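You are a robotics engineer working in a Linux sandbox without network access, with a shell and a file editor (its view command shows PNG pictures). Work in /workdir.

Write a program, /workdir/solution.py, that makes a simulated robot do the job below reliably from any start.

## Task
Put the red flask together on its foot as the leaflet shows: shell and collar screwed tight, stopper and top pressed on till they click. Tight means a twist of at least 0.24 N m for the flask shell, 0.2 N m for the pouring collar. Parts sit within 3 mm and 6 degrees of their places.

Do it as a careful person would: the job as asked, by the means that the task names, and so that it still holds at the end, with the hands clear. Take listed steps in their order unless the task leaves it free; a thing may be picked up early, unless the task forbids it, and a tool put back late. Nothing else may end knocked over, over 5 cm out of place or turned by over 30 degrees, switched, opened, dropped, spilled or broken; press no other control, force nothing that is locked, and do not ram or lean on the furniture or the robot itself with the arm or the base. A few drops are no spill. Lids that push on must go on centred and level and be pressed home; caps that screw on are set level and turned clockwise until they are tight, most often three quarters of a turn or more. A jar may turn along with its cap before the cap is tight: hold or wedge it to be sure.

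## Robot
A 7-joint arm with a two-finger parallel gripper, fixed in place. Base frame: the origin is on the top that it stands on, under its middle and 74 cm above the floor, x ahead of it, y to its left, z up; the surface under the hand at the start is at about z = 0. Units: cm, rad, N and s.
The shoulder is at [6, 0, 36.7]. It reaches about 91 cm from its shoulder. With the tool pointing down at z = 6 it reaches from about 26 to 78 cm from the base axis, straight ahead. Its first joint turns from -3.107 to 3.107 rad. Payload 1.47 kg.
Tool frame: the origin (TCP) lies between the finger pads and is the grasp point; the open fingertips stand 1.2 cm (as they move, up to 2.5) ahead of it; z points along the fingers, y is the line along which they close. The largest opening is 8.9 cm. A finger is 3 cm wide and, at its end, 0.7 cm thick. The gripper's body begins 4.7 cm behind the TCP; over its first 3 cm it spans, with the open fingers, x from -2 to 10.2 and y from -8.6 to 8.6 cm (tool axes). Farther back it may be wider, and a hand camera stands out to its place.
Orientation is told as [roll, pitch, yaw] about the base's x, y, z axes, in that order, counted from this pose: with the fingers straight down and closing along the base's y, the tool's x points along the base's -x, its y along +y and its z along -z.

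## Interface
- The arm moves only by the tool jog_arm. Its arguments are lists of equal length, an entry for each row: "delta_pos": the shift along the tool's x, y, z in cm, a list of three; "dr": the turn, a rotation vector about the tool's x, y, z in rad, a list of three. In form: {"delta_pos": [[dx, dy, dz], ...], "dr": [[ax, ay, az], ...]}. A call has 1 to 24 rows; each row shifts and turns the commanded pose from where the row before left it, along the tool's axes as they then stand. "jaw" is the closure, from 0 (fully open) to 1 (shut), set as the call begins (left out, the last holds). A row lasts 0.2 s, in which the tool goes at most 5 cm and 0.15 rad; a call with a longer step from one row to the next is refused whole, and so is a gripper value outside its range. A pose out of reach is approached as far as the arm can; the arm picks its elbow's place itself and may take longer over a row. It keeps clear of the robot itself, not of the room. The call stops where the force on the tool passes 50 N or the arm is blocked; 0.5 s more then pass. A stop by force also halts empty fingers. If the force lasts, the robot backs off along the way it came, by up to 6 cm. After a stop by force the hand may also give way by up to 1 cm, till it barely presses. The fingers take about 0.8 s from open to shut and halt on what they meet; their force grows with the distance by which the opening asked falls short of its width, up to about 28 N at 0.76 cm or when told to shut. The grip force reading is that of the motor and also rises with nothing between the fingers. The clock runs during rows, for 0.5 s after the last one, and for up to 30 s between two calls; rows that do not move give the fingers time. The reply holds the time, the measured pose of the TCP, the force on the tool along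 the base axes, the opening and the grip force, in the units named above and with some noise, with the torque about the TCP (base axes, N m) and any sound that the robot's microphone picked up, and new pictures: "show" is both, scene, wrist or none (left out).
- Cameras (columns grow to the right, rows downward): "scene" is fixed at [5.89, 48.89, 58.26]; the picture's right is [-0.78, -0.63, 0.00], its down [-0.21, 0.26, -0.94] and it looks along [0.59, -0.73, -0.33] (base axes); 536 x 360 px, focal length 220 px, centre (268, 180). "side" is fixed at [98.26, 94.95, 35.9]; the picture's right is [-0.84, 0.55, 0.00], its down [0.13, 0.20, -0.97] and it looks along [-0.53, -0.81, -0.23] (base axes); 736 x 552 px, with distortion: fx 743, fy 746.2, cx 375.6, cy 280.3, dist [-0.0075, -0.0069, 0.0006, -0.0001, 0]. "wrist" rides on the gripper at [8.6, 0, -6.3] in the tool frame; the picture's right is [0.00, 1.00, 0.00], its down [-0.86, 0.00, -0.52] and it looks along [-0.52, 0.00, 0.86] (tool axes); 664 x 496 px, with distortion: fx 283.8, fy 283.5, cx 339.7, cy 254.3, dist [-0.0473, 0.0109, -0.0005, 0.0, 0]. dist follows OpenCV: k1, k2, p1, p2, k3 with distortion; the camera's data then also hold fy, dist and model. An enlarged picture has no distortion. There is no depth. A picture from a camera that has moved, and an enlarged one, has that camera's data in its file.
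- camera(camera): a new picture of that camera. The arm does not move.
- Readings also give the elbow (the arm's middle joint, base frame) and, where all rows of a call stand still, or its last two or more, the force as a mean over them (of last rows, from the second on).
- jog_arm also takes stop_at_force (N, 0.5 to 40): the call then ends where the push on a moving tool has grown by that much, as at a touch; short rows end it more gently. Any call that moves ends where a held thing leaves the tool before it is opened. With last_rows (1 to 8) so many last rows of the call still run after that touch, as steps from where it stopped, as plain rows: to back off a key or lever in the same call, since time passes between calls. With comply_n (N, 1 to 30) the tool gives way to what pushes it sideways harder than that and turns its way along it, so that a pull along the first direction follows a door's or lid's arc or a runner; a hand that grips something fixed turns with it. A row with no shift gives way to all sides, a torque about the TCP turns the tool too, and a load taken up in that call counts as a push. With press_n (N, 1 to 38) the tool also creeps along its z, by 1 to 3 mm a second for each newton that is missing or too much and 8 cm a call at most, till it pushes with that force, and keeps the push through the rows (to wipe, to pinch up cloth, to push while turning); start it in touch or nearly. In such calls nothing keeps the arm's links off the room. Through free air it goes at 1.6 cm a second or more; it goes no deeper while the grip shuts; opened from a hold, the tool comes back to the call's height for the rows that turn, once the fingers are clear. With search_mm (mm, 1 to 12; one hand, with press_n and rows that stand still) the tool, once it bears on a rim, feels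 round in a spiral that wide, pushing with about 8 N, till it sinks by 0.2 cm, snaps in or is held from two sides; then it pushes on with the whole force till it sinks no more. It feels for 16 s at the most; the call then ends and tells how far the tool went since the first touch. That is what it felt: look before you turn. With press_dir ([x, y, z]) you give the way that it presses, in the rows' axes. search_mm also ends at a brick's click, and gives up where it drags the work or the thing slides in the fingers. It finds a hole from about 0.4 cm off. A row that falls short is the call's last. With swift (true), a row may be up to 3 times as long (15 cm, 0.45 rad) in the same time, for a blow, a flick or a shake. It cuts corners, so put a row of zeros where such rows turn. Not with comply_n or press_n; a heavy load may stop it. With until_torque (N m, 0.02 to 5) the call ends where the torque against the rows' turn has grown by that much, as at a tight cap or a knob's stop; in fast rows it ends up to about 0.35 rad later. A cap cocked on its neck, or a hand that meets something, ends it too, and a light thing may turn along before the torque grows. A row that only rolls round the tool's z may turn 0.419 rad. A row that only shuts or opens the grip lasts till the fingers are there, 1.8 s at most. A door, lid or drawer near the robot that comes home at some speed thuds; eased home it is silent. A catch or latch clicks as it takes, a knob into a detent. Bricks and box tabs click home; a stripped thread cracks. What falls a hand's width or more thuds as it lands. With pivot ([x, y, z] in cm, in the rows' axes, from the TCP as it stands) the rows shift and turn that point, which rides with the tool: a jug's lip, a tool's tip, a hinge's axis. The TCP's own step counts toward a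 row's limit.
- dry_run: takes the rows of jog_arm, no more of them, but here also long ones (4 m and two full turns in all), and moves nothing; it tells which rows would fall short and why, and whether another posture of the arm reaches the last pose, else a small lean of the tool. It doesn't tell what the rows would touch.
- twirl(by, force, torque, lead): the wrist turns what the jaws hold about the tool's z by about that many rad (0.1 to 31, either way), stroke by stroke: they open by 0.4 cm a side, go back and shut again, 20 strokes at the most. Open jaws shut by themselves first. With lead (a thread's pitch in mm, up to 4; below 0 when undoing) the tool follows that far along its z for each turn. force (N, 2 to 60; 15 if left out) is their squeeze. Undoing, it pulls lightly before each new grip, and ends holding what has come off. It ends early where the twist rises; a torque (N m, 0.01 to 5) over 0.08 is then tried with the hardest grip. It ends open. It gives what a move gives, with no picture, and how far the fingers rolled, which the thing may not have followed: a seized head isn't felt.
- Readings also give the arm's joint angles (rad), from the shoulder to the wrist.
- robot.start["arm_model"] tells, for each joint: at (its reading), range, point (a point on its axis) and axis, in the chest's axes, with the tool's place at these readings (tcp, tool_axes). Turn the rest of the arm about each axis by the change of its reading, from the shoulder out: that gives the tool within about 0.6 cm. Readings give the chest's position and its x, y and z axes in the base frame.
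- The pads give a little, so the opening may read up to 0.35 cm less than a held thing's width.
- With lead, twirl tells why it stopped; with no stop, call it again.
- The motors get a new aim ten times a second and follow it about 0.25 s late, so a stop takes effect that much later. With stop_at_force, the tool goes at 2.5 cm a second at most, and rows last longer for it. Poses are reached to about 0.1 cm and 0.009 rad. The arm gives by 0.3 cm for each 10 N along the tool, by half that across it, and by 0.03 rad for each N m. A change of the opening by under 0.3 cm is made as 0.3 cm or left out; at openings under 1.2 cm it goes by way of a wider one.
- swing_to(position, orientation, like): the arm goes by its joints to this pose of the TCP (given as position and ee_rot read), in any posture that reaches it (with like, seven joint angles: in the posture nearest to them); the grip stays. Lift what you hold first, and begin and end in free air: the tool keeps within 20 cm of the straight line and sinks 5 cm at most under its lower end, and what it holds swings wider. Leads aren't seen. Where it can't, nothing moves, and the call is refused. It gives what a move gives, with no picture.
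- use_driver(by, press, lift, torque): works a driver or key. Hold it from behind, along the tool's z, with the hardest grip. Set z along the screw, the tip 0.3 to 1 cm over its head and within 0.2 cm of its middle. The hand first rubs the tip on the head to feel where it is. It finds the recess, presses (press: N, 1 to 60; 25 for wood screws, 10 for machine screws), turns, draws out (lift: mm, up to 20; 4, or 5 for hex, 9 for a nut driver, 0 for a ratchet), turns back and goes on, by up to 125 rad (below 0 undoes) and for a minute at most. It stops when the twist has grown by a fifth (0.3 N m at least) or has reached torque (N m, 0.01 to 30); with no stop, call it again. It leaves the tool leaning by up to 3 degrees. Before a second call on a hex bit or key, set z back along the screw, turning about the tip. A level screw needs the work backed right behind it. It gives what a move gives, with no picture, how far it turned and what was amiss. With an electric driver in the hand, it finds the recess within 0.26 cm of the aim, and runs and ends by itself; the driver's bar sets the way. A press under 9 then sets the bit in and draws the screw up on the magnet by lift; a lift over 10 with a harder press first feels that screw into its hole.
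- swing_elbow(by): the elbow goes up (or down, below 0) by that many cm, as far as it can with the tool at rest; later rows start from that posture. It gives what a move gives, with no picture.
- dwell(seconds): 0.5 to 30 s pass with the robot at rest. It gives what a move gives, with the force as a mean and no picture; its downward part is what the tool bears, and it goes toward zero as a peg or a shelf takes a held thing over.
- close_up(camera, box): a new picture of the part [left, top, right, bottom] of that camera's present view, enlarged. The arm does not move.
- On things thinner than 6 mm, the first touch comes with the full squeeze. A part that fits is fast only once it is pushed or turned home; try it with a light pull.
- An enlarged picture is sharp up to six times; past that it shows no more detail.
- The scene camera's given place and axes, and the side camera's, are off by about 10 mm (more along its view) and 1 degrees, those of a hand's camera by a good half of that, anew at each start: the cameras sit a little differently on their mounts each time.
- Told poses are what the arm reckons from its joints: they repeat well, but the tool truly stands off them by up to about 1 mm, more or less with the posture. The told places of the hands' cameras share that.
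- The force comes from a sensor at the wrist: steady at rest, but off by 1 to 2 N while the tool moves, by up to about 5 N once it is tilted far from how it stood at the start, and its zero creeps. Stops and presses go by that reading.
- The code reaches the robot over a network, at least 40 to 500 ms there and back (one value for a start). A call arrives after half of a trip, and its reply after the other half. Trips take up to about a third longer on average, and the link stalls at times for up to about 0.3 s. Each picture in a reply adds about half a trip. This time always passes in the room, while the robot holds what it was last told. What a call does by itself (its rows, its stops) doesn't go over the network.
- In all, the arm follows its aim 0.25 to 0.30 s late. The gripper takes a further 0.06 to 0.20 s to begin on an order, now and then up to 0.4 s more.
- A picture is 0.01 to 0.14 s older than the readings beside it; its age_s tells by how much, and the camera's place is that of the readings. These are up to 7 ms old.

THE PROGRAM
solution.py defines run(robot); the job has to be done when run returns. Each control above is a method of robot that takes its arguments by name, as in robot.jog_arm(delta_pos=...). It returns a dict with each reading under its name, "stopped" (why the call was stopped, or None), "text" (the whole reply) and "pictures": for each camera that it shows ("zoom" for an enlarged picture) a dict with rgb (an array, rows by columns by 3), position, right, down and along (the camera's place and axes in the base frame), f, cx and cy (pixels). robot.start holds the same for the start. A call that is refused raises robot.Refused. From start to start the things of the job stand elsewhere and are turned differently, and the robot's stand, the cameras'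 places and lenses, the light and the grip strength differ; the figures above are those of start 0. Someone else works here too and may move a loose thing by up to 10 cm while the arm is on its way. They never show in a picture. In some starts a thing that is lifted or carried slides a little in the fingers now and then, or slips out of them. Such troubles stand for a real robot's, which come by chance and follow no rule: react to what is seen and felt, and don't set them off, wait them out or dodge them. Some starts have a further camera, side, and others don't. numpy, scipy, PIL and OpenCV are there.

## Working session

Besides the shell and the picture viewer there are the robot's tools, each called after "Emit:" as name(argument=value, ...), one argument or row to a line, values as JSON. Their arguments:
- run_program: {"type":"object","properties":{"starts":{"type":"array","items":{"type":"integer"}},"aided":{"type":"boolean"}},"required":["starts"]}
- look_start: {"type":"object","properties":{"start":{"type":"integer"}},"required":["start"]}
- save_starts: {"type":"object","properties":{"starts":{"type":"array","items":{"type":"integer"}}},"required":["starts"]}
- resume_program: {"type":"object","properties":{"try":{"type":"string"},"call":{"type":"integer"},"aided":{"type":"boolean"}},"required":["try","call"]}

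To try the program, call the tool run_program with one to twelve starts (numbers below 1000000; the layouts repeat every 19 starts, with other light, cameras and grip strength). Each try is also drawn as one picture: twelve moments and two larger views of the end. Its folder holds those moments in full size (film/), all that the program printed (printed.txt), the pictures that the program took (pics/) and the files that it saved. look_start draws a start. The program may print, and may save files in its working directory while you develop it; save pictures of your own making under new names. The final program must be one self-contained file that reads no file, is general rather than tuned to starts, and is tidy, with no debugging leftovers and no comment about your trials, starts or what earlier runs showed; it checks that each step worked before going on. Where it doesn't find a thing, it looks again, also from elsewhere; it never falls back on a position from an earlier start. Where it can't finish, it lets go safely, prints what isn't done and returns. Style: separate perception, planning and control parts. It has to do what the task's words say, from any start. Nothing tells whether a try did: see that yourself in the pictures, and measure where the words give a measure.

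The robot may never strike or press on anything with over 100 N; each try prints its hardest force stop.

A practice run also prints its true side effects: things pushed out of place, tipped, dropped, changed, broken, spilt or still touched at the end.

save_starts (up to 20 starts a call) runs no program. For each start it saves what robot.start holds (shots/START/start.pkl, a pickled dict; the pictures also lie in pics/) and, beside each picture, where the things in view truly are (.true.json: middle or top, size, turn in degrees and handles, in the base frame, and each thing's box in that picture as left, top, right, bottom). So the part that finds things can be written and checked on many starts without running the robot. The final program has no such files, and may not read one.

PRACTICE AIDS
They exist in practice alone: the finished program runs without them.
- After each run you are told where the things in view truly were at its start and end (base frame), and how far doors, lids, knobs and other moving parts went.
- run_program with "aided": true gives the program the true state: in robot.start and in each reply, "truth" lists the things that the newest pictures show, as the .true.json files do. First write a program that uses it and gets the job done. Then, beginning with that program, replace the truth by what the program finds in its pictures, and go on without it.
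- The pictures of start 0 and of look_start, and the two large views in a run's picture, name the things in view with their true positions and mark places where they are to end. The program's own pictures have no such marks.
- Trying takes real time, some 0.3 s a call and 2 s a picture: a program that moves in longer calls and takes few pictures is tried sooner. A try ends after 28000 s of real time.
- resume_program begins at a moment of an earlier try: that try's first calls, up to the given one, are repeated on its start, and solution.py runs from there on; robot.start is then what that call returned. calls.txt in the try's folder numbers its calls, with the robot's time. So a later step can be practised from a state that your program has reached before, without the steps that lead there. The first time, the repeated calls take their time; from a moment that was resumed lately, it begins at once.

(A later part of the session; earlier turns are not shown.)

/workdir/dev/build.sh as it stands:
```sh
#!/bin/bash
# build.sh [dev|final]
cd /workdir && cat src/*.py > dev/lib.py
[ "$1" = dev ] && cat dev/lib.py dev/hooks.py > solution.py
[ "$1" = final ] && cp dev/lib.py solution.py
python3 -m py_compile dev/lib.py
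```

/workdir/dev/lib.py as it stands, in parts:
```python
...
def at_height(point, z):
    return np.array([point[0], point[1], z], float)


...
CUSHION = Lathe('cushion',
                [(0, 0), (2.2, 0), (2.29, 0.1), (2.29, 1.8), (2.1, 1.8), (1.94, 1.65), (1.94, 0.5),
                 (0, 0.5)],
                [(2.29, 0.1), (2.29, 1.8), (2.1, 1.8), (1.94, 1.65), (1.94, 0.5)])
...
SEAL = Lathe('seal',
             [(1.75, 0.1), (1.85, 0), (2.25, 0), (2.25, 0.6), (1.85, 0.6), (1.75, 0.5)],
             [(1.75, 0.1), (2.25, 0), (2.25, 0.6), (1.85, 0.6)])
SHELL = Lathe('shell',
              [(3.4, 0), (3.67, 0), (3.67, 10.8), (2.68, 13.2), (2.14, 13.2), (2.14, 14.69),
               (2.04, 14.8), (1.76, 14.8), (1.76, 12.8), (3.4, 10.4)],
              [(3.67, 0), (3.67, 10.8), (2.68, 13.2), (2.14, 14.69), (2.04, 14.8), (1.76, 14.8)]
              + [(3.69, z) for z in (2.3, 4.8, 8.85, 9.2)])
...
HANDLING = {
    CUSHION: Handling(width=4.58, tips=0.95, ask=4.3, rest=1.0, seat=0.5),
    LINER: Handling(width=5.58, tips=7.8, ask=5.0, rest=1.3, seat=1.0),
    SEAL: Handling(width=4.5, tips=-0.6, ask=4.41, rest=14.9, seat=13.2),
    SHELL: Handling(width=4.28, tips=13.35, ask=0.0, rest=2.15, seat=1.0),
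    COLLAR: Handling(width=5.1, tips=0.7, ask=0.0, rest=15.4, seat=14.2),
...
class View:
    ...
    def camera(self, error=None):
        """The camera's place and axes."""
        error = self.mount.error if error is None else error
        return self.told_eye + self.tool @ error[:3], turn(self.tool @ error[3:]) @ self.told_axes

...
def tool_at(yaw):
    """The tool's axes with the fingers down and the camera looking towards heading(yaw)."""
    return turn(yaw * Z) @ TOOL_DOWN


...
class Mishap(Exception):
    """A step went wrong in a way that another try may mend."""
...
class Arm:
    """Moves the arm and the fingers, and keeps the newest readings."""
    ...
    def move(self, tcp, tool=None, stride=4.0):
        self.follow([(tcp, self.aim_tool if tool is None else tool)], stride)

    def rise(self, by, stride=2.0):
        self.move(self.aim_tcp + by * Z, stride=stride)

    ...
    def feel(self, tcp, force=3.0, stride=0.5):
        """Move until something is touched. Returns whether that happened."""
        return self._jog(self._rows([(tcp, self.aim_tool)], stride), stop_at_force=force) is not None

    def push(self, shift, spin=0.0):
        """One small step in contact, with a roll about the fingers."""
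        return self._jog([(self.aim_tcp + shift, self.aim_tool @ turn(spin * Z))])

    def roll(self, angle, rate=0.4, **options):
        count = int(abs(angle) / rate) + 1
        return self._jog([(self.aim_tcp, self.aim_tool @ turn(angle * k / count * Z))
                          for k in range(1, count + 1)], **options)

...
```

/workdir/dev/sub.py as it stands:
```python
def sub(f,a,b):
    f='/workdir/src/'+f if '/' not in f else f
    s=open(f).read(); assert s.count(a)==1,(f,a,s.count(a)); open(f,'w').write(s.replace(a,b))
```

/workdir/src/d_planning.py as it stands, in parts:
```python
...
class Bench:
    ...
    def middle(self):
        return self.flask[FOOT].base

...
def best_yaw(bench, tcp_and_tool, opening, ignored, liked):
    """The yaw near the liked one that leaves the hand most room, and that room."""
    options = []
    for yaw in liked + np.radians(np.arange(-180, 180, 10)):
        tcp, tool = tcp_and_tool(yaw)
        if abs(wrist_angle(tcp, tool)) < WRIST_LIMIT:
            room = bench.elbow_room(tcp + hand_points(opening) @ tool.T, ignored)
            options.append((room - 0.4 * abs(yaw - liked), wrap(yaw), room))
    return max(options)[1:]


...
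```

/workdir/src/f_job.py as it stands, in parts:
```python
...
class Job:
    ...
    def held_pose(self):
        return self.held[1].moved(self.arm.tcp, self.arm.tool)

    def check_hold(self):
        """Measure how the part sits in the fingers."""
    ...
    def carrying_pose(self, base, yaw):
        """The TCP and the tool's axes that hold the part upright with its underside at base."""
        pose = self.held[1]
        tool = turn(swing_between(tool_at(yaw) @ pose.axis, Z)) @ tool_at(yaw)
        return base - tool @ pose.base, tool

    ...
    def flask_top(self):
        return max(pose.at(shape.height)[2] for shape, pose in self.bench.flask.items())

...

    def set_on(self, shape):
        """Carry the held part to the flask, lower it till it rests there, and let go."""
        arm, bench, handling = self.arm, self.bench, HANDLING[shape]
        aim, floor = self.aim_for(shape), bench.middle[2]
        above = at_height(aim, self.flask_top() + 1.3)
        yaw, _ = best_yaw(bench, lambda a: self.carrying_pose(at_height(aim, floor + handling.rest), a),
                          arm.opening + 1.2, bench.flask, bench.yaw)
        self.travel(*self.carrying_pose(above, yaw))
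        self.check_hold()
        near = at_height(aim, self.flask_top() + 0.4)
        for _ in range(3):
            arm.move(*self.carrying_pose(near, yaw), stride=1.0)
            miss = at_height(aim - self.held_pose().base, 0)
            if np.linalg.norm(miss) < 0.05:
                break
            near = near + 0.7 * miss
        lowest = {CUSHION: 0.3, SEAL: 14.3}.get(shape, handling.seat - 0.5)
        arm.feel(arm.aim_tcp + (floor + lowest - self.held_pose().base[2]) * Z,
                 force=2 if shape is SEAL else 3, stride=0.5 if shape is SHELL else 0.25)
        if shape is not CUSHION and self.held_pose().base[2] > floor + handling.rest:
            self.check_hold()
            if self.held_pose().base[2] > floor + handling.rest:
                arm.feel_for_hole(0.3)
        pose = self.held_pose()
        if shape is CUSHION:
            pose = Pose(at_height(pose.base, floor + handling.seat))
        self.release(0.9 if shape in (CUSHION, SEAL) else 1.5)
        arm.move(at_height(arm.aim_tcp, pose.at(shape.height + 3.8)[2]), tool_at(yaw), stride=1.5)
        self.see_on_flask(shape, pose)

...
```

View /tmp/a.png

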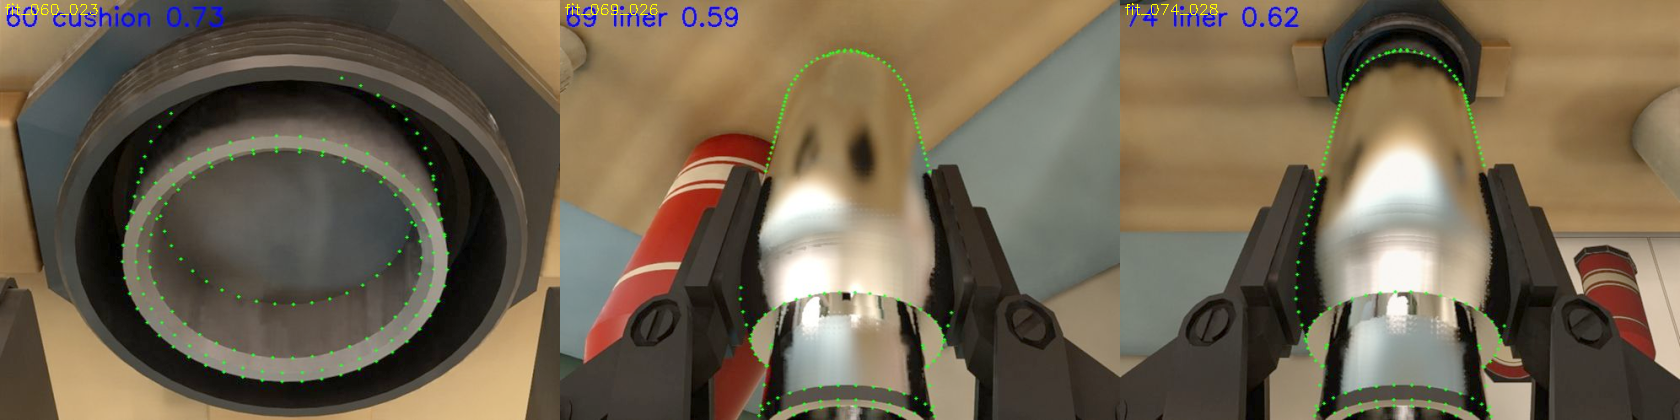

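```bash
cd /workdir; ls runs/013_start3 runs/016_start4; sed -n 60,130p dev/aided1.py; grep -l -i "liner" runs/0{0,1}*/printed.txt | tr '\n' ' '
```

```text
runs/013_start3:
calls.txt
film
film.png
pics
printed.txt
solution.py

runs/016_start4:
calls.txt
film
film.png
pics
printed.txt
solution.py
        x,y=x*g+2*p1*x*y+p2*(r2+2*x*x),y*g+p1*(r2+2*y*y)+2*p2*x*y
    return np.stack([c['cx']+c['f']*x,c['cy']+c.get('fy',c['f'])*y],-1)
E=[0,0,-0.785]
def mf(a): return np.array(a.call('dwell',seconds=0.5)['mean force'])
def tr(a,n):
    a.call('camera',camera='wrist'); return a.truth[n]
def inhand(a,n,tag):
    t=tr(a,n); d=np.array(t['centre'])-a.p
    if tag=='gripped': a.d0=d
    if np.linalg.norm(d-a.d0)>0.17 or t['tilt']>1 or np.linalg.norm(d[:2])>0.2: print('   HAND',n,tag,np.round(a.R.T@d,2),'moved',np.round(a.R.T@(d-a.d0),2),'tilt',t['tilt'],'w',a.last['width'],a.last['gripper_force'],a.last['clock'])
    return t
class Lost(Exception): pass
def chk(a,r,n):
    if r['stopped'] and 'left' in r['stopped'] or 'heard' in r['text']:
        a.log('EVENT'); a.sync(); a.call('dwell',seconds=1); a.look(n); raise Lost
def pick(a,n,w,dz,ws,H,F):
    for k in range(4):
        try:
            P=np.array(a.truth[n]['centre']); top=a.truth[n]['foot_top_z'][1]
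            a.z(max(H,24)); a.go([P[0],P[1],max(H,24)],E); a.jaw(min(8.9,w+1.5))
            for h in (top+8,top+3.5):
                a.z(h); t=tr(a,n); Q=np.array(t['centre'])
                if np.linalg.norm(Q-P)>0.15:
                    print('   MOVED',n,'seen at h',h-top,P,Q,t['tilt'],a.last['clock']); P=Q; a.z(24); a.go([P[0],P[1],24]); a.z(h)
            if t['tilt']>10: print('TIPPED',n,t); raise SystemExit
            a.z(top-dz+tip(w),step=0.5,stop_at_force=4); t=tr(a,n)
            if np.linalg.norm(np.array(t['centre'])-P)>0.15: print('   MOVED LATE',n,P,t); continue
            if n=='neck seal':
                f0=mf(a)
                for j in range(6):
                    a.jaw(4.41)
                    if 4.36<a.last['width']<4.46: break
                    a.jaw(5.0)
                for j in range(6):
                    fy=(mf(a)-f0)@a.R[:,1]; print('   fy %.2f'%fy,a.last['width'],a.last['gripper_force'])
                    if abs(fy)<0.15: break
                    a.go(a.cp+a.R[:,1]*np.sign(fy)*0.05)
            else: a.jaw(ws)
            inhand(a,n,'gripped')
            chk(a,a.z(a.cp[2]+0.7,step=0.15),n); t=inhand(a,n,'lifted')
            if t['centre'][2]<P[2]+0.4:
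                print('   NOT LIFTED',n); a.z(a.cp[2]-0.7); a.jaw(w+1); continue
            chk(a,a.z(H,step=2),n); inhand(a,n,'up')
            chk(a,a.go([F[0],F[1],H],step=2),n); t=inhand(a,n,'over')
            d=np.array(t['centre'])-a.p
            if np.linalg.norm(d)>10: print('   LOST silently',n,t); raise Lost
            if np.linalg.norm(d[:2])>0.16: a.go([F[0]-d[0],F[1]-d[1],H])
            return
        except Lost:
            a.jaw(min(8.9,w+1.5))
    raise SystemExit
def roll(a,ang,step=0.4,**kw):
    n=int(np.ceil(abs(ang)/step)); r=a.call('jog_arm',delta_pos=[[0,0,0]]*n,dr=[[0,0,ang/n]]*n,**kw); a.sync(); return r
def press(a,F,fmax,zmin):
    f0=np.array(a.last['ft_force']); out=[]
    for k in range(25):
        a.go([a.cp[0]+(F[0]-a.p[0])*0.8,a.cp[1]+(F[1]-a.p[1])*0.8,a.cp[2]-0.25],step=0.2)
        f=np.array(a.last['ft_force'])-f0; out.append((a.p[2],*np.round(f,1).tolist()))
        if 'heard' in a.last['text']: out.append(a.last.get('heard')); break
        if f[2]>fmax or a.p[2]<zmin: break
    print('   PRESS',[(float(o[0]),o[3]) if len(o)==4 and not isinstance(o,(str,list)) else o for o in out],'lat',np.round(f[:2],1))
def run(robot):
  try:
    a=Arm(robot)
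    a.z(36); a.go([46,5,36]); roll(a,-1.8-a.last['joint angles'][6])
    a.call('swing_to',position=[46,5,36],orientation=E,like=[0.12,-0.2,0,2.2,0,1.2,-2.2]); a.sync(); print(a.last['joint angles'],a.last['clock'],a.last['position'])
    a.go([45,12,32],E,show='wrist'); a.look()
    F=np.array(a.truth['flask foot']['centre'])
    pick(a,'rubber cushion',4.6,0.6,4.3,10,F)
    a.z(6,step=0.3,stop_at_force=3);  a.jaw(5.3); a.z(10)
    pick(a,'glass liner',5.6,5.9,5.0,17,F)
runs/002_start8/printed.txt runs/005_start3/printed.txt runs/007_start3/printed.txt runs/009_start3/printed.txt runs/010_start3/printed.txt runs/011_start3/printed.txt runs/014_start1/printed.txt runs/014_start2/printed.txt runs/014_start5/printed.txt runs/014_start6/printed.txt runs/016_start10/printed.txt runs/016_start2/printed.txt runs/018_start3/printed.txt runs/019_start3/printed.txt 
```

```bash
cd /workdir; for r in 005 007 009 010 011; do echo $r; grep -i -B1 -A1 "liner" runs/${r}_start3/printed.txt | cut -c1-220 | head -12; done
```

```text
005
[37]   fix: t=45.8 p=[51.48, -1.35, 12.44] e=[0.002, -0.003, -0.786] F=[0.4, 0.0, 0.0] T=[0.0, 0.06, 0.0] w=7.64 g=0.0 j7=-2.48 []
[37] at glass liner: t=45.8 p=[51.48, -1.35, 12.44] e=[0.002, -0.003, -0.786] F=[0.4, 0.0, 0.0] T=[0.0, 0.06, 0.0] w=7.64 g=0.0 j7=-2.48 []
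[38] close 5.20: t=47.3 p=[51.52, -1.36, 12.47] e=[0.004, 0.002, -0.785] F=[0.6, 0.1, 0.1] T=[0.0, 0.05, 0.0] w=5.48 g=18.6 j7=-2.487 ['mean force: [0.61, 0.0, 0.18]']
--
[47]   fix: t=56.8 p=[56.06, 11.72, 15.59] e=[0.003, 0.001, -0.785] F=[0.3, -0.1, -1.1] T=[0.01, 0.04, 0.01] w=5.48 g=18.7 j7=-2.187 []
   TRUE glass liner [55.9, 11.8, 12.3] 1 -135.0 [5.5, 19.2]
[50] down: t=60.9 p=[56.13, 11.75, 13.46] e=[0.002, 0.001, -0.785] F=[0.0, -0.2, 0.9] T=[0.0, 0.06, 0.0] w=5.48 g=18.8 j7=-2.19 ["stopped in row 13: the force on the tool changed by as much as was asked; the commanded po
   TRUE glass liner [56.0, 11.8, 10.3] 0 -135.0 [3.4, 17.1]
[53] open: t=63.0 p=[56.13, 11.75, 13.45] e=[0.002, 0.001, -0.785] F=[0.2, -0.2, 0.1] T=[0.03, 0.03, 0.01] w=6.99 g=0.0 j7=-2.19 ['mean force: [0.19, -0.19, 0.38]']
   TRUE glass liner [56.0, 11.8, 10.2] 0 -135.0 [3.4, 17.1]
[61]   fix: t=72.6 p=[67.73, 31.26, 5.69] e=[0.002, 0.002, -0.785] F=[0.5, -0.3, -0.1] T=[0.04, 0.07, 0.0] w=6.48 g=0.1 j7=-1.902 []
--
007
   TRUE rubber cushion [56.1, 11.8, 3.8] 0 -135.0 [2.9, 4.7]
[23] at glass liner: t=29.6 p=[51.52, -1.33, 12.45] e=[0.0, 0.0, -0.787] F=[0.5, -0.1, 0.0] T=[0.02, 0.06, 0.0] w=7.56 g=0.0 j7=-2.501 []
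[24] close 5.20: t=30.7 p=[51.49, -1.31, 12.46] e=[0.002, 0.0, -0.785] F=[0.5, 0.1, 0.3] T=[-0.01, 0.07, 0.0] w=5.48 g=18.7 j7=-2.501 ['mean force: [0.44, 0.03, 0.14]']
--
[29] up: t=35.4 p=[51.42, -1.28, 24.03] e=[0.0, 0.0, -0.785] F=[0.3, 0.1, -1.3] T=[-0.01, 0.05, 0.0] w=5.48 g=18.8 j7=-2.402 []
   TRUE glass liner [56.0, 11.8, 12.3] 1 -135.0 [5.4, 19.2]
[35] down: t=43.3 p=[56.08, 11.83, 13.45] e=[0.0, 0.0, -0.785] F=[0.0, -0.1, 0.5] T=[-0.03, 0.04, 0.0] w=5.48 g=18.7 j7=-2.204 ["stopped in row 13: the force on the tool changed by as much as was asked; the commanded pos
   TRUE glass liner [56.0, 11.8, 10.3] 1 -135.0 [3.4, 17.1]
[38] open: t=45.4 p=[56.08, 11.83, 13.44] e=[0.0, 0.0, -0.785] F=[0.4, 0.0, 0.1] T=[0.01, 0.07, 0.0] w=6.99 g=0.1 j7=-2.204 ['mean force: [0.32, -0.05, 0.15]']
   TRUE glass liner [56.1, 11.9, 10.2] 0 -135.0 [3.4, 17.1]
[45] at neck seal: t=54.1 p=[67.63, 31.2, 5.33] e=[-0.003, 0.0, -0.787] F=[0.0, 0.1, -0.3] T=[-0.02, 0.0, 0.01] w=6.48 g=0.1 j7=-1.913 []
--
009
[10] down: t=17.2 p=[56.06, 11.85, 6.93] e=[-0.002, 0.0, -0.785] F=[0.4, 0.1, 0.1] T=[-0.01, 0.06, 0.0] w=4.35 g=2.0 j7=-2.232 ["stopped in row 8: the force on the tool changed by as much as was asked; the commanded pose
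[16] at glass liner: t=26.0 p=[51.56, -1.32, 12.32] e=[0.0, 0.0, -0.785] F=[0.6, -0.5, 0.0] T=[0.07, 0.08, 0.01] w=7.05 g=0.1 j7=-2.501 []
[17] close 5.20: t=27.4 p=[51.46, -1.29, 12.34] e=[0.0, 0.0, -0.785] F=[0.0, 0.1, 0.0] T=[0.0, 0.01, 0.0] w=5.48 g=18.7 j7=-2.501 ['mean force: [0.11, 0.01, -0.12]']
--
[23] down: t=37.5 p=[56.06, 11.79, 13.3] e=[-0.002, 0.0, -0.785] F=[0.4, -0.4, 0.6] T=[0.01, 0.09, 0.0] w=5.48 g=18.4 j7=-2.204 ["stopped in row 14: the force on the tool changed by as much as was asked; the commanded po
   TRUE glass liner [56.1, 11.8, 10.2] 0 -135.0 [3.4, 17.1]
dict_keys(['stopped', 'text', 'clock', 'position', 'ee_rot', 'ft_force', 'mean force', 'wrist_torque', 'width', 'gripper_force', 'joint angles', 'elbow', 'chest position', 'chest axes', 'truth', 'pictures'])
--
   TRUE neck seal [56.2, 11.8, 17.2] 0 -135.0 [16.9, 17.6]
   TRUE glass liner [56.1, 11.8, 10.2] 0 -135.0 [3.4, 17.1]
[49] open: t=67.6 p=[56.14, 11.86, 18.62] e=[-0.002, 0.0, -0.785] F=[0.2, 0.0, 0.2] T=[0.0, 0.03, 0.0] w=5.21 g=0.1 j7=-2.173 ['mean force: [0.21, 0.05, 0.2]']
   TRUE neck seal [56.1, 11.8, 17.1] 0 -135.0 [16.8, 17.4]
010
   TRUE neck seal [56.6, 11.9, 15.9] 1 -135.0 [15.5, 16.2]
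   TRUE glass liner [56.4, 11.9, 10.2] 0 -135.0 [3.3, 17.1]
   TRUE neck seal [56.5, 11.9, 15.9] 0 -135.0 [15.6, 16.2]
   TRUE glass liner [56.3, 11.9, 10.2] 0 -135.0 [3.4, 17.1]
011
   TRUE neck seal [56.5, 11.9, 15.9] 0 -135.0 [15.6, 16.2]
   TRUE glass liner [56.3, 11.9, 10.2] 0 -135.0 [3.4, 17.1]
[17] down: t=125.8 p=[56.08, 11.79, 19.91] e=[-0.003, 0.002, -0.783] F=[0.8, 0.2, 0.3] T=[-0.04, 0.1, 0.01] w=4.29 g=28.2 j7=-2.168 ["stopped in row 7: the force on the tool changed by as much as was asked; the commanded
--
   TRUE neck seal [56.1, 11.6, 15.9] 1 -135.0 [15.6, 16.3]
   TRUE glass liner [56.0, 11.6, 10.3] 0 -135.0 [3.4, 17.1]
[20] turn: t=128.3 p=[56.12, 11.8, 19.83] e=[-0.009, -0.003, -2.29] F=[-1.2, -0.6, 3.7] T=[-0.06, 0.11, 0.03] w=4.29 g=27.5 j7=-0.724 []
--
   TRUE flask foot [56.1, 11.8, 3.5] 0 -137.0 [2.4, 4.6]
   TRUE glass liner [56.0, 11.7, 10.2] 0 -140.0 [3.4, 17.1]
   TRUE neck seal [56.1, 11.8, 15.9] 0 -140.0 [15.6, 16.2]
--
```

```bash
cd /workdir; cat > dev/exp.sh <<'E'
#!/bin/bash
# exp.sh file : solution.py = lib + experiment
cd /workdir; cat src/*.py > dev/lib.py; cat dev/lib.py - $1 > solution.py <<'P'

def T(robot,*names):
    for t in robot.camera(camera='wrist')['truth']:
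        if any(n in t['name'] for n in names): print('   ',t['name'],t['centre'],t['foot_top_z'],t['tilt'],t['yaw'])
def S(a,tag=''): print(tag,np.round(a.tcp,2),np.round(a.force,1),np.round(a.torque,2),a.opening,a.squeeze)
P
E
chmod +x dev/exp.sh; cat > /tmp/e.py <<'E'
def run(robot):
    a=Arm(robot); S(a); T(robot,'liner','cushion','foot')
    for k in range(14):
        a.push(-0.15*Z); S(a)
        if a.force[2]>12: break
    T(robot,'liner','cushion','foot')
E
dev/exp.sh /tmp/e.py; sed -n 70,76p runs/019_start3/calls.txt
```

```text
70 110.6 s jog_arm
71 110.8 s close_up
72 112.0 s jog_arm
73 114.0 s jog_arm
74 114.2 s close_up
75 131.8 s jog_arm
76 134.0 s jog_arm
```

Emit:
resume_program(
  try="runs/019_start3",
  call=72,
  aided=true,
)

```text
start 3: the program ran to its end; ended at 124 s after 14 calls; force stops 0; side effects: fk liner is still touched; picture: runs/020_start3/film.png
truly, at the start (base frame, cm): rubber cushion middle [61.0, 25.2, 3.3], turned -135.0 degrees; glass liner middle [51.5, -1.3, 9.3], turned -135.0 degrees; neck seal middle [67.7, 31.2, 3.7], turned -135.0 degrees; flask shell middle [43.7, -9.1, 9.8], turned -135.0 degrees; pouring collar middle [42.6, 7.6, 3.7], turned -135.0 degrees; flask stopper middle [36.3, 1.2, 4.2], turned -135.0 degrees; flask top middle [70.9, 21.0, 4.8], turned -135.0 degrees; flask foot middle [56.1, 11.8, 3.5], turned -135.0 degrees; flask board middle [56.1, 11.8, 1.8], turned -135.0 degrees
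truly, at the end (base frame, cm): rubber cushion middle [56.3, 11.8, 3.8], turned -135.0 degrees; glass liner middle [56.3, 11.9, 10.9], turned -85.0 degrees; neck seal middle [67.7, 31.2, 3.7], turned -135.0 degrees; flask shell middle [43.7, -9.1, 9.8], turned -135.0 degrees; pouring collar middle [42.6, 7.6, 3.7], turned -135.0 degrees; flask stopper middle [36.3, 1.2, 4.2], turned -135.0 degrees; flask top middle [70.9, 21.0, 4.8], turned -135.0 degrees; flask foot middle [56.2, 11.8, 3.5], turned -135.0 degrees; flask board middle [56.1, 11.8, 1.8], turned -135.0 degrees; flask leaflet middle [90.9, 10.7, 13.3], turned -135.0 degrees
 [55.96 11.79 15.1 ] [ 0.3  0.1 -1.2] [-0.02  0.04  0.  ] 5.37 16.9
    rubber cushion [56.1, 11.7, 3.8] [2.9, 4.7] 0 -135.0
    glass liner [56.1, 11.8, 11.9] [5.1, 18.8] 0 -85.0
    flask foot [56.1, 11.8, 3.5] [2.4, 4.6] 0 -135.0
 [56.04 11.87 14.97] [ 0.5 -0.1 -1.4] [0.02 0.07 0.01] 5.37 16.4
 [56.   11.87 14.83] [ 0.6  0.  -1. ] [0.01 0.09 0.01] 5.37 16.6
 [55.98 11.89 14.63] [ 0.5  0.  -1. ] [0.01 0.07 0.01] 5.37 17.1
 [55.98 11.89 14.53] [ 0.4  0.  -1.1] [0.01 0.05 0.01] 5.37 16.1
 [55.98 11.87 14.39] [ 0.4 -0.1 -0.4] [-0.02  0.07  0.01] 5.37 16.5
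 [55.97 11.87 14.24] [ 0.5 -0.1 -1.1] [0.02 0.07 0.  ] 5.37 16.2
 [55.97 11.86 14.1 ] [ 0.  -0.1 -0.7] [0.01 0.02 0.01] 5.37 16.2
 [55.99 11.86 14.09] [-0.4 -0.3  2.1] [0.   0.11 0.  ] 5.37 16.2
 [56.02 11.89 14.07] [-1.1 -0.3  6.1] [-0.04  0.21  0.  ] 5.37 16.5
 [56.1  11.93 14.07] [-1.9 -0.7  8.2] [-0.05  0.24  0.  ] 5.37 16.6
 [56.1  11.94 14.06] [-1.4 -0.9  9.2] [-0.06  0.2   0.  ] 5.37 16.6
 [56.15 11.96 14.05] [-2.9 -1.6 13. ] [-0.16  0.25 -0.01] 5.37 16.3
    rubber cushion [56.3, 11.8, 3.8] [2.8, 4.7] 0 -135.0
    glass liner [56.3, 11.9, 10.9] [4.0, 17.8] 0 -85.0
    flask foot [56.2, 11.8, 3.5] [2.4, 4.6] 0 -135.0
```

```bash
cd /workdir; cat > /tmp/e.py <<'E'
def run(robot):
    a=Arm(robot); y0=a.yaw; p=np.array([56.0,11.86,14.4]); out=[]
    for d in list(range(-60,61,10))+[-50,-45,-5,5]:
        a.move(p,tool_at(y0+np.radians(d)),stride=0.5); a.feel(at_height(p,13.0),3,0.2); z=a.tcp[2]
        tr={t['name']:t for t in robot.camera(camera='wrist')['truth']}
        print(d,round(z,2),*[(t['centre'],t['yaw'],t['tilt']) for n,t in tr.items() if n in('glass liner','rubber cushion')])
        a.move(p,stride=0.5)
E
dev/exp.sh /tmp/e.py
```

```text
(no output)
```

Emit:
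resume_program(
  try="runs/019_start3",
  call=72,
  aided=true,
)

```text
start 3: the program ran to its end; ended at 189 s after 68 calls; force stops 0; side effects: fk liner is still touched; picture: runs/021_start3/film.png
truly, at the start (base frame, cm): rubber cushion middle [61.0, 25.2, 3.3], turned -135.0 degrees; glass liner middle [51.5, -1.3, 9.3], turned -135.0 degrees; neck seal middle [67.7, 31.2, 3.7], turned -135.0 degrees; flask shell middle [43.7, -9.1, 9.8], turned -135.0 degrees; pouring collar middle [42.6, 7.6, 3.7], turned -135.0 degrees; flask stopper middle [36.3, 1.2, 4.2], turned -135.0 degrees; flask top middle [70.9, 21.0, 4.8], turned -135.0 degrees; flask foot middle [56.1, 11.8, 3.5], turned -135.0 degrees; flask board middle [56.1, 11.8, 1.8], turned -135.0 degrees
truly, at the end (base frame, cm): rubber cushion middle [56.1, 11.8, 3.8], turned -136.0 degrees; glass liner middle [56.1, 11.9, 11.2], turned -80.0 degrees; neck seal middle [67.7, 31.2, 3.7], turned -135.0 degrees; flask shell middle [43.7, -9.1, 9.8], turned -135.0 degrees; pouring collar middle [42.6, 7.6, 3.7], turned -135.0 degrees; flask stopper middle [36.3, 1.2, 4.2], turned -135.0 degrees; flask top middle [70.9, 21.0, 4.8], turned -135.0 degrees; flask foot middle [56.1, 11.8, 3.5], turned -135.0 degrees; flask board middle [56.1, 11.8, 1.8], turned -135.0 degrees; flask leaflet middle [90.9, 10.7, 13.3], turned -135.0 degrees
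-60 14.07 ([56.1, 11.8, 3.8], -135.0, 0) ([56.1, 11.8, 10.9], -145.0, 0)
-50 13.43 ([56.1, 11.7, 3.8], -135.0, 0) ([56.1, 11.8, 10.3], -135.0, 0)
-40 14.08 ([56.1, 11.7, 3.8], -135.0, 0) ([56.1, 11.8, 10.9], -125.0, 0)
-30 13.45 ([56.1, 11.8, 3.8], -135.0, 0) ([56.2, 11.8, 10.3], -115.0, 0)
-20 14.08 ([56.1, 11.8, 3.8], -135.0, 0) ([56.1, 11.8, 10.9], -105.0, 0)
-10 14.08 ([56.1, 11.8, 3.8], -135.0, 0) ([56.2, 11.8, 10.9], -95.0, 0)
0 14.09 ([56.1, 11.8, 3.8], -135.0, 0) ([56.2, 11.9, 10.9], -85.0, 0)
10 14.1 ([56.2, 11.8, 3.8], -135.0, 0) ([56.2, 11.9, 10.9], -75.0, 0)
20 13.46 ([56.1, 11.8, 3.8], -135.0, 0) ([56.2, 11.9, 10.3], -65.0, 1)
30 14.1 ([56.1, 11.8, 3.8], -135.0, 0) ([56.2, 11.9, 10.9], -55.0, 1)
40 13.42 ([56.1, 11.8, 3.8], -135.0, 0) ([56.2, 11.9, 10.3], -45.0, 0)
50 14.1 ([56.1, 11.9, 3.8], -135.0, 0) ([56.2, 12.0, 10.9], -35.0, 1)
60 13.47 ([56.1, 11.9, 3.8], -135.0, 0) ([56.1, 12.0, 10.3], -25.0, 1)
-50 13.42 ([56.1, 11.8, 3.8], -136.0, 0) ([56.1, 11.8, 10.3], -135.0, 1)
-45 14.08 ([56.1, 11.8, 3.8], -136.0, 0) ([56.1, 11.8, 10.9], -130.0, 1)
-5 13.44 ([56.1, 11.8, 3.8], -136.0, 0) ([56.2, 11.9, 10.3], -90.0, 1)
5 14.08 ([56.1, 11.8, 3.8], -136.0, 0) ([56.1, 11.9, 10.9], -80.0, 1)
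```

View /workdir/pics/leaf.png

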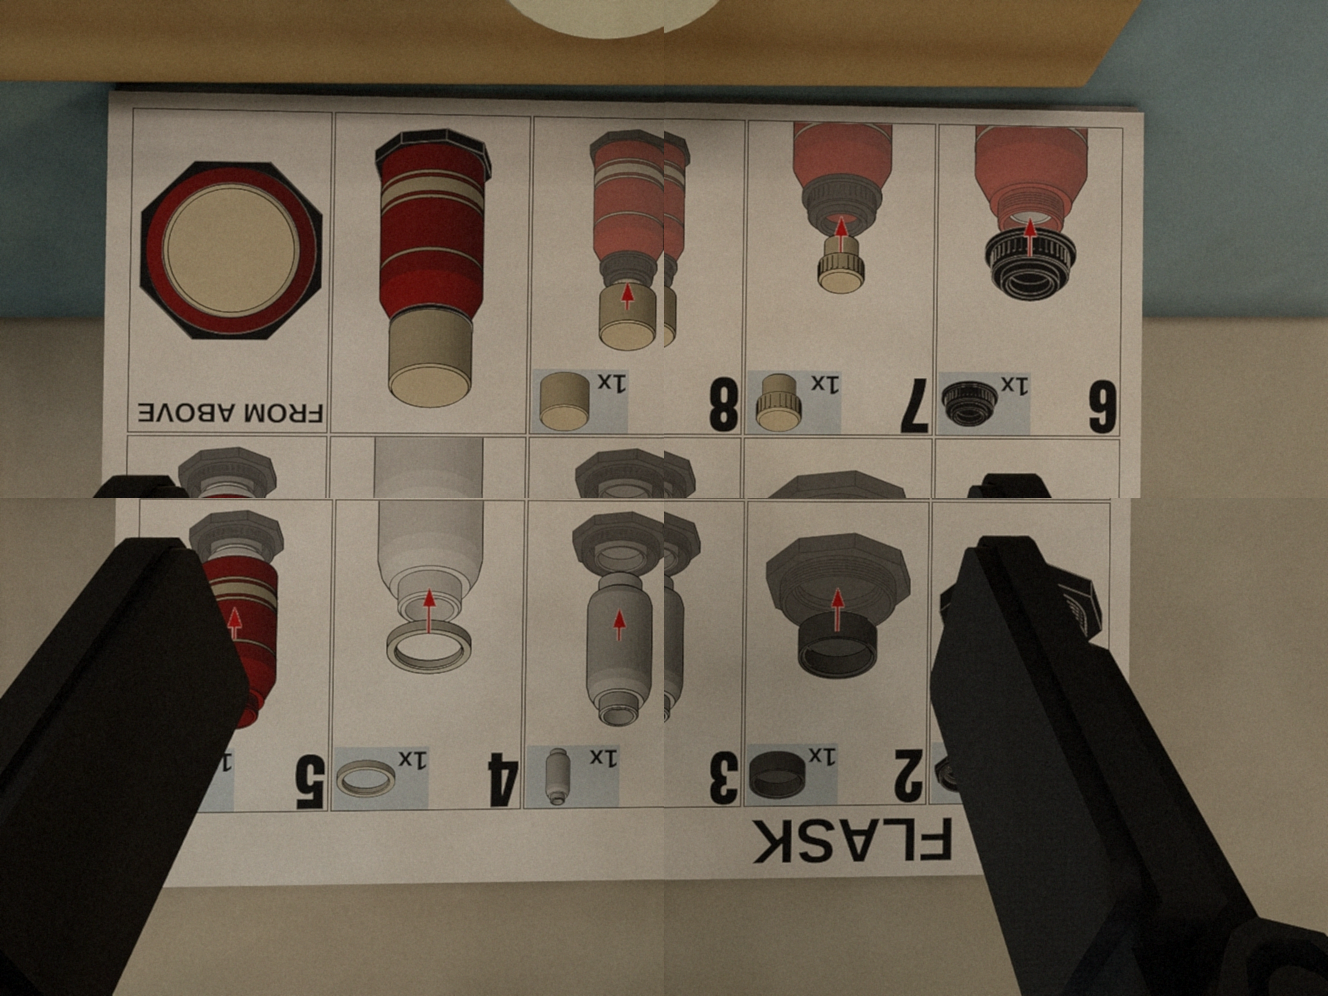

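```bash
cd /workdir; cat > /tmp/e.py <<'E'
def run(robot):
    a=Arm(robot); y0=a.yaw; p=np.array([56.0,11.86,14.4]); out=[]
    for rate,f in ((0.03,3),(0.05,3),(0.02,2),(0.03,5),(0.1,3),(0.03,3)):
        a.move(p,tool_at(y0),stride=0.5); a.feel(at_height(p,13.0),3,0.2); z=a.tcp[2]
        st=a.roll(0.45,rate,press_n=f,until_torque=0.1); S(a,f'{rate} {f} {z} {st}')
        a.feel(at_height(a.aim_tcp,13.0),3,0.2)
        tr={t['name']:t for t in robot.camera(camera='wrist')['truth']}
        print('    ',a.tcp[2],*[(t['centre'],t['yaw'],t['tilt']) for n,t in tr.items() if n in('glass liner','rubber cushion')])
        a.move(p,stride=0.5)
E
dev/exp.sh /tmp/e.py
```

```text
(no output)
```

Emit:
resume_program(
  try="runs/019_start3",
  call=72,
  aided=true,
)

```text
start 3: the program ran to its end; ended at 173 s after 36 calls; force stops 0; side effects: fk liner is still touched; picture: runs/022_start3/film.png
truly, at the start (base frame, cm): rubber cushion middle [61.0, 25.2, 3.3], turned -135.0 degrees; glass liner middle [51.5, -1.3, 9.3], turned -135.0 degrees; neck seal middle [67.7, 31.2, 3.7], turned -135.0 degrees; flask shell middle [43.7, -9.1, 9.8], turned -135.0 degrees; pouring collar middle [42.6, 7.6, 3.7], turned -135.0 degrees; flask stopper middle [36.3, 1.2, 4.2], turned -135.0 degrees; flask top middle [70.9, 21.0, 4.8], turned -135.0 degrees; flask foot middle [56.1, 11.8, 3.5], turned -135.0 degrees; flask board middle [56.1, 11.8, 1.8], turned -135.0 degrees
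truly, at the end (base frame, cm): rubber cushion middle [56.0, 11.8, 4.0], turned 97.0 degrees; glass liner middle [56.1, 11.7, 11.2], turned -111.0 degrees; neck seal middle [67.7, 31.2, 3.7], turned -135.0 degrees; flask shell middle [43.7, -9.1, 9.8], turned -135.0 degrees; pouring collar middle [42.6, 7.6, 3.7], turned -135.0 degrees; flask stopper middle [36.3, 1.2, 4.2], turned -135.0 degrees; flask top middle [70.9, 21.0, 4.8], turned -135.0 degrees; flask foot middle [56.1, 11.8, 3.5], turned -137.0 degrees; flask board middle [56.1, 11.8, 1.8], turned -135.0 degrees; flask leaflet middle [90.9, 10.7, 13.3], turned -135.0 degrees
0.03 3 14.06 None [56.09 11.92 14.05] [0.2 0.1 2.5] [-0.04  0.07  0.01] 5.37 16.0
     14.05 ([56.1, 11.7, 3.8], -161.0, 0) ([56.2, 11.8, 10.9], -111.0, 0)
0.05 3 14.11 None [55.95 11.91 14.1 ] [ 0.8 -0.2  0.5] [-0.02  0.01  0.02] 5.37 16.4
     14.1 ([56.0, 11.8, 3.8], 174.0, 0) ([56.1, 11.8, 10.9], -111.0, 0)
0.02 2 14.09 None [56.02 11.86 14.09] [1.5 1.1 1.8] [0.07 0.01 0.02] 5.37 16.3
     14.09 ([56.1, 11.7, 3.8], 149.0, 0) ([56.1, 11.7, 10.9], -111.0, 0)
0.03 5 14.09 stopped in row 8: the torque grew by the amount asked; the commanded pose is now the measured one [56.07 11.92 14.08] [0.6 0.4 0.7] [-0.01  0.15  0.01] 5.37 16.2
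     14.07 ([56.2, 11.8, 3.8], 140.0, 0) ([56.2, 11.8, 10.9], -95.0, 1)
0.1 3 13.44 None [56.04 11.88 13.42] [0.7 1.3 2.5] [0.05 0.06 0.03] 5.37 16.5
     13.42 ([56.1, 11.7, 3.8], 118.0, 0) ([56.1, 11.7, 10.3], -111.0, 1)
0.03 3 14.11 None [55.97 11.86 14.09] [0.8 1.1 2.2] [ 0.08 -0.05  0.03] 5.37 16.4
     14.09 ([56.0, 11.8, 4.0], 97.0, 5) ([56.1, 11.7, 10.9], -111.0, 1)
```

```bash
cd /workdir; python3 - <<'E'
import sys; sys.path.insert(0,'dev')
from sub import sub
sub('d_planning.py','liked + np.radians(np.arange(-180, 180, 10))','liked + np.arange(-8, 8) * np.pi / 8')
s=open('src/f_job.py').read()
a=s.index("        near = at_height(aim, self.flask_top() + 0.4)"); b=s.index("        pose = self.held_pose()\n        if shape is CUSHION:")
s=s[:a]+'''        height = self.flask_top() + 0.4
        for _ in range(8):
            self.hold_over(at_height(aim, height), yaw)
            if self.lower(shape):
                break
            height, yaw = self.held_pose().base[2] + 0.35, yaw + 0.07
            arm.rise(0.35)
        else:
            raise Mishap('it does not go into its place')
'''+s[b:]
s=s.replace('''    def set_on(self''','''    def hold_over(self, place, yaw):
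        """Bring the held part's underside to a place, upright."""
        goal = place
        for _ in range(3):
            self.arm.move(*self.carrying_pose(goal, yaw), stride=1.0)
            miss = at_height(place - self.held_pose().base, 0)
            if np.linalg.norm(miss) < 0.08:
                break
            goal = goal + 0.6 * miss

    def lower(self, shape):
        """Lower the held part till it rests. Returns whether it went in far enough."""
        arm, handling, floor = self.arm, HANDLING[shape], self.bench.middle[2]
        lowest = {CUSHION: 0.3, SEAL: 14.3}.get(shape, handling.seat - 0.5)
        arm.feel(arm.aim_tcp + (floor + lowest - self.held_pose().base[2]) * Z,
                 force=2 if shape is SEAL else 3, stride=0.5 if shape is SHELL else 0.25)
        if shape is not CUSHION and self.held_pose().base[2] > floor + handling.rest:
            self.check_hold()
        return shape is CUSHION or self.held_pose().base[2] < floor + handling.rest

    def set_on(self''')
open('src/f_job.py','w').write(s)
E
dev/build.sh dev
```

```text
(no output)
```

Emit:
run_program(
  starts=[3],
  aided=true,
)

```text
start 3: the program ran to its end; ended at 209 s after 143 calls; force stops 0; side effects: none; picture: runs/023_start3/film.png
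truly, at the start (base frame, cm): rubber cushion middle [61.0, 25.2, 3.3], turned -135.0 degrees; glass liner middle [51.5, -1.3, 9.3], turned -135.0 degrees; neck seal middle [67.7, 31.2, 3.7], turned -135.0 degrees; flask shell middle [43.7, -9.1, 9.8], turned -135.0 degrees; pouring collar middle [42.6, 7.6, 3.7], turned -135.0 degrees; flask stopper middle [36.3, 1.2, 4.2], turned -135.0 degrees; flask top middle [70.9, 21.0, 4.8], turned -135.0 degrees; flask foot middle [56.1, 11.8, 3.5], turned -135.0 degrees; flask board middle [56.1, 11.8, 1.8], turned -135.0 degrees
truly, at the end (base frame, cm): rubber cushion middle [56.2, 11.8, 3.8], turned -135.0 degrees; glass liner middle [56.2, 11.8, 10.2], turned -68.0 degrees; neck seal middle [56.3, 11.7, 15.9], turned -134.0 degrees; flask shell middle [43.7, -9.1, 9.8], turned -135.0 degrees; pouring collar middle [42.6, 7.6, 3.7], turned -135.0 degrees; flask stopper middle [36.3, 1.2, 4.2], turned -135.0 degrees; flask top middle [70.9, 21.0, 4.8], turned -135.0 degrees; flask foot middle [56.2, 11.8, 3.5], turned -135.0 degrees; flask board middle [56.1, 11.8, 1.8], turned -135.0 degrees; flask leaflet middle [90.9, 10.7, 13.3], turned -135.0 degrees
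seal: it slipped out of the fingers; trying again
seal: the fingers found nothing to press; trying again
seal: the fingers found nothing to press; trying again
seal: the fingers found nothing to press; trying again
seal: the fingers found nothing to press; trying again
Not done: seal, shell, collar, stopper, top (the seal could not be fitted).
```

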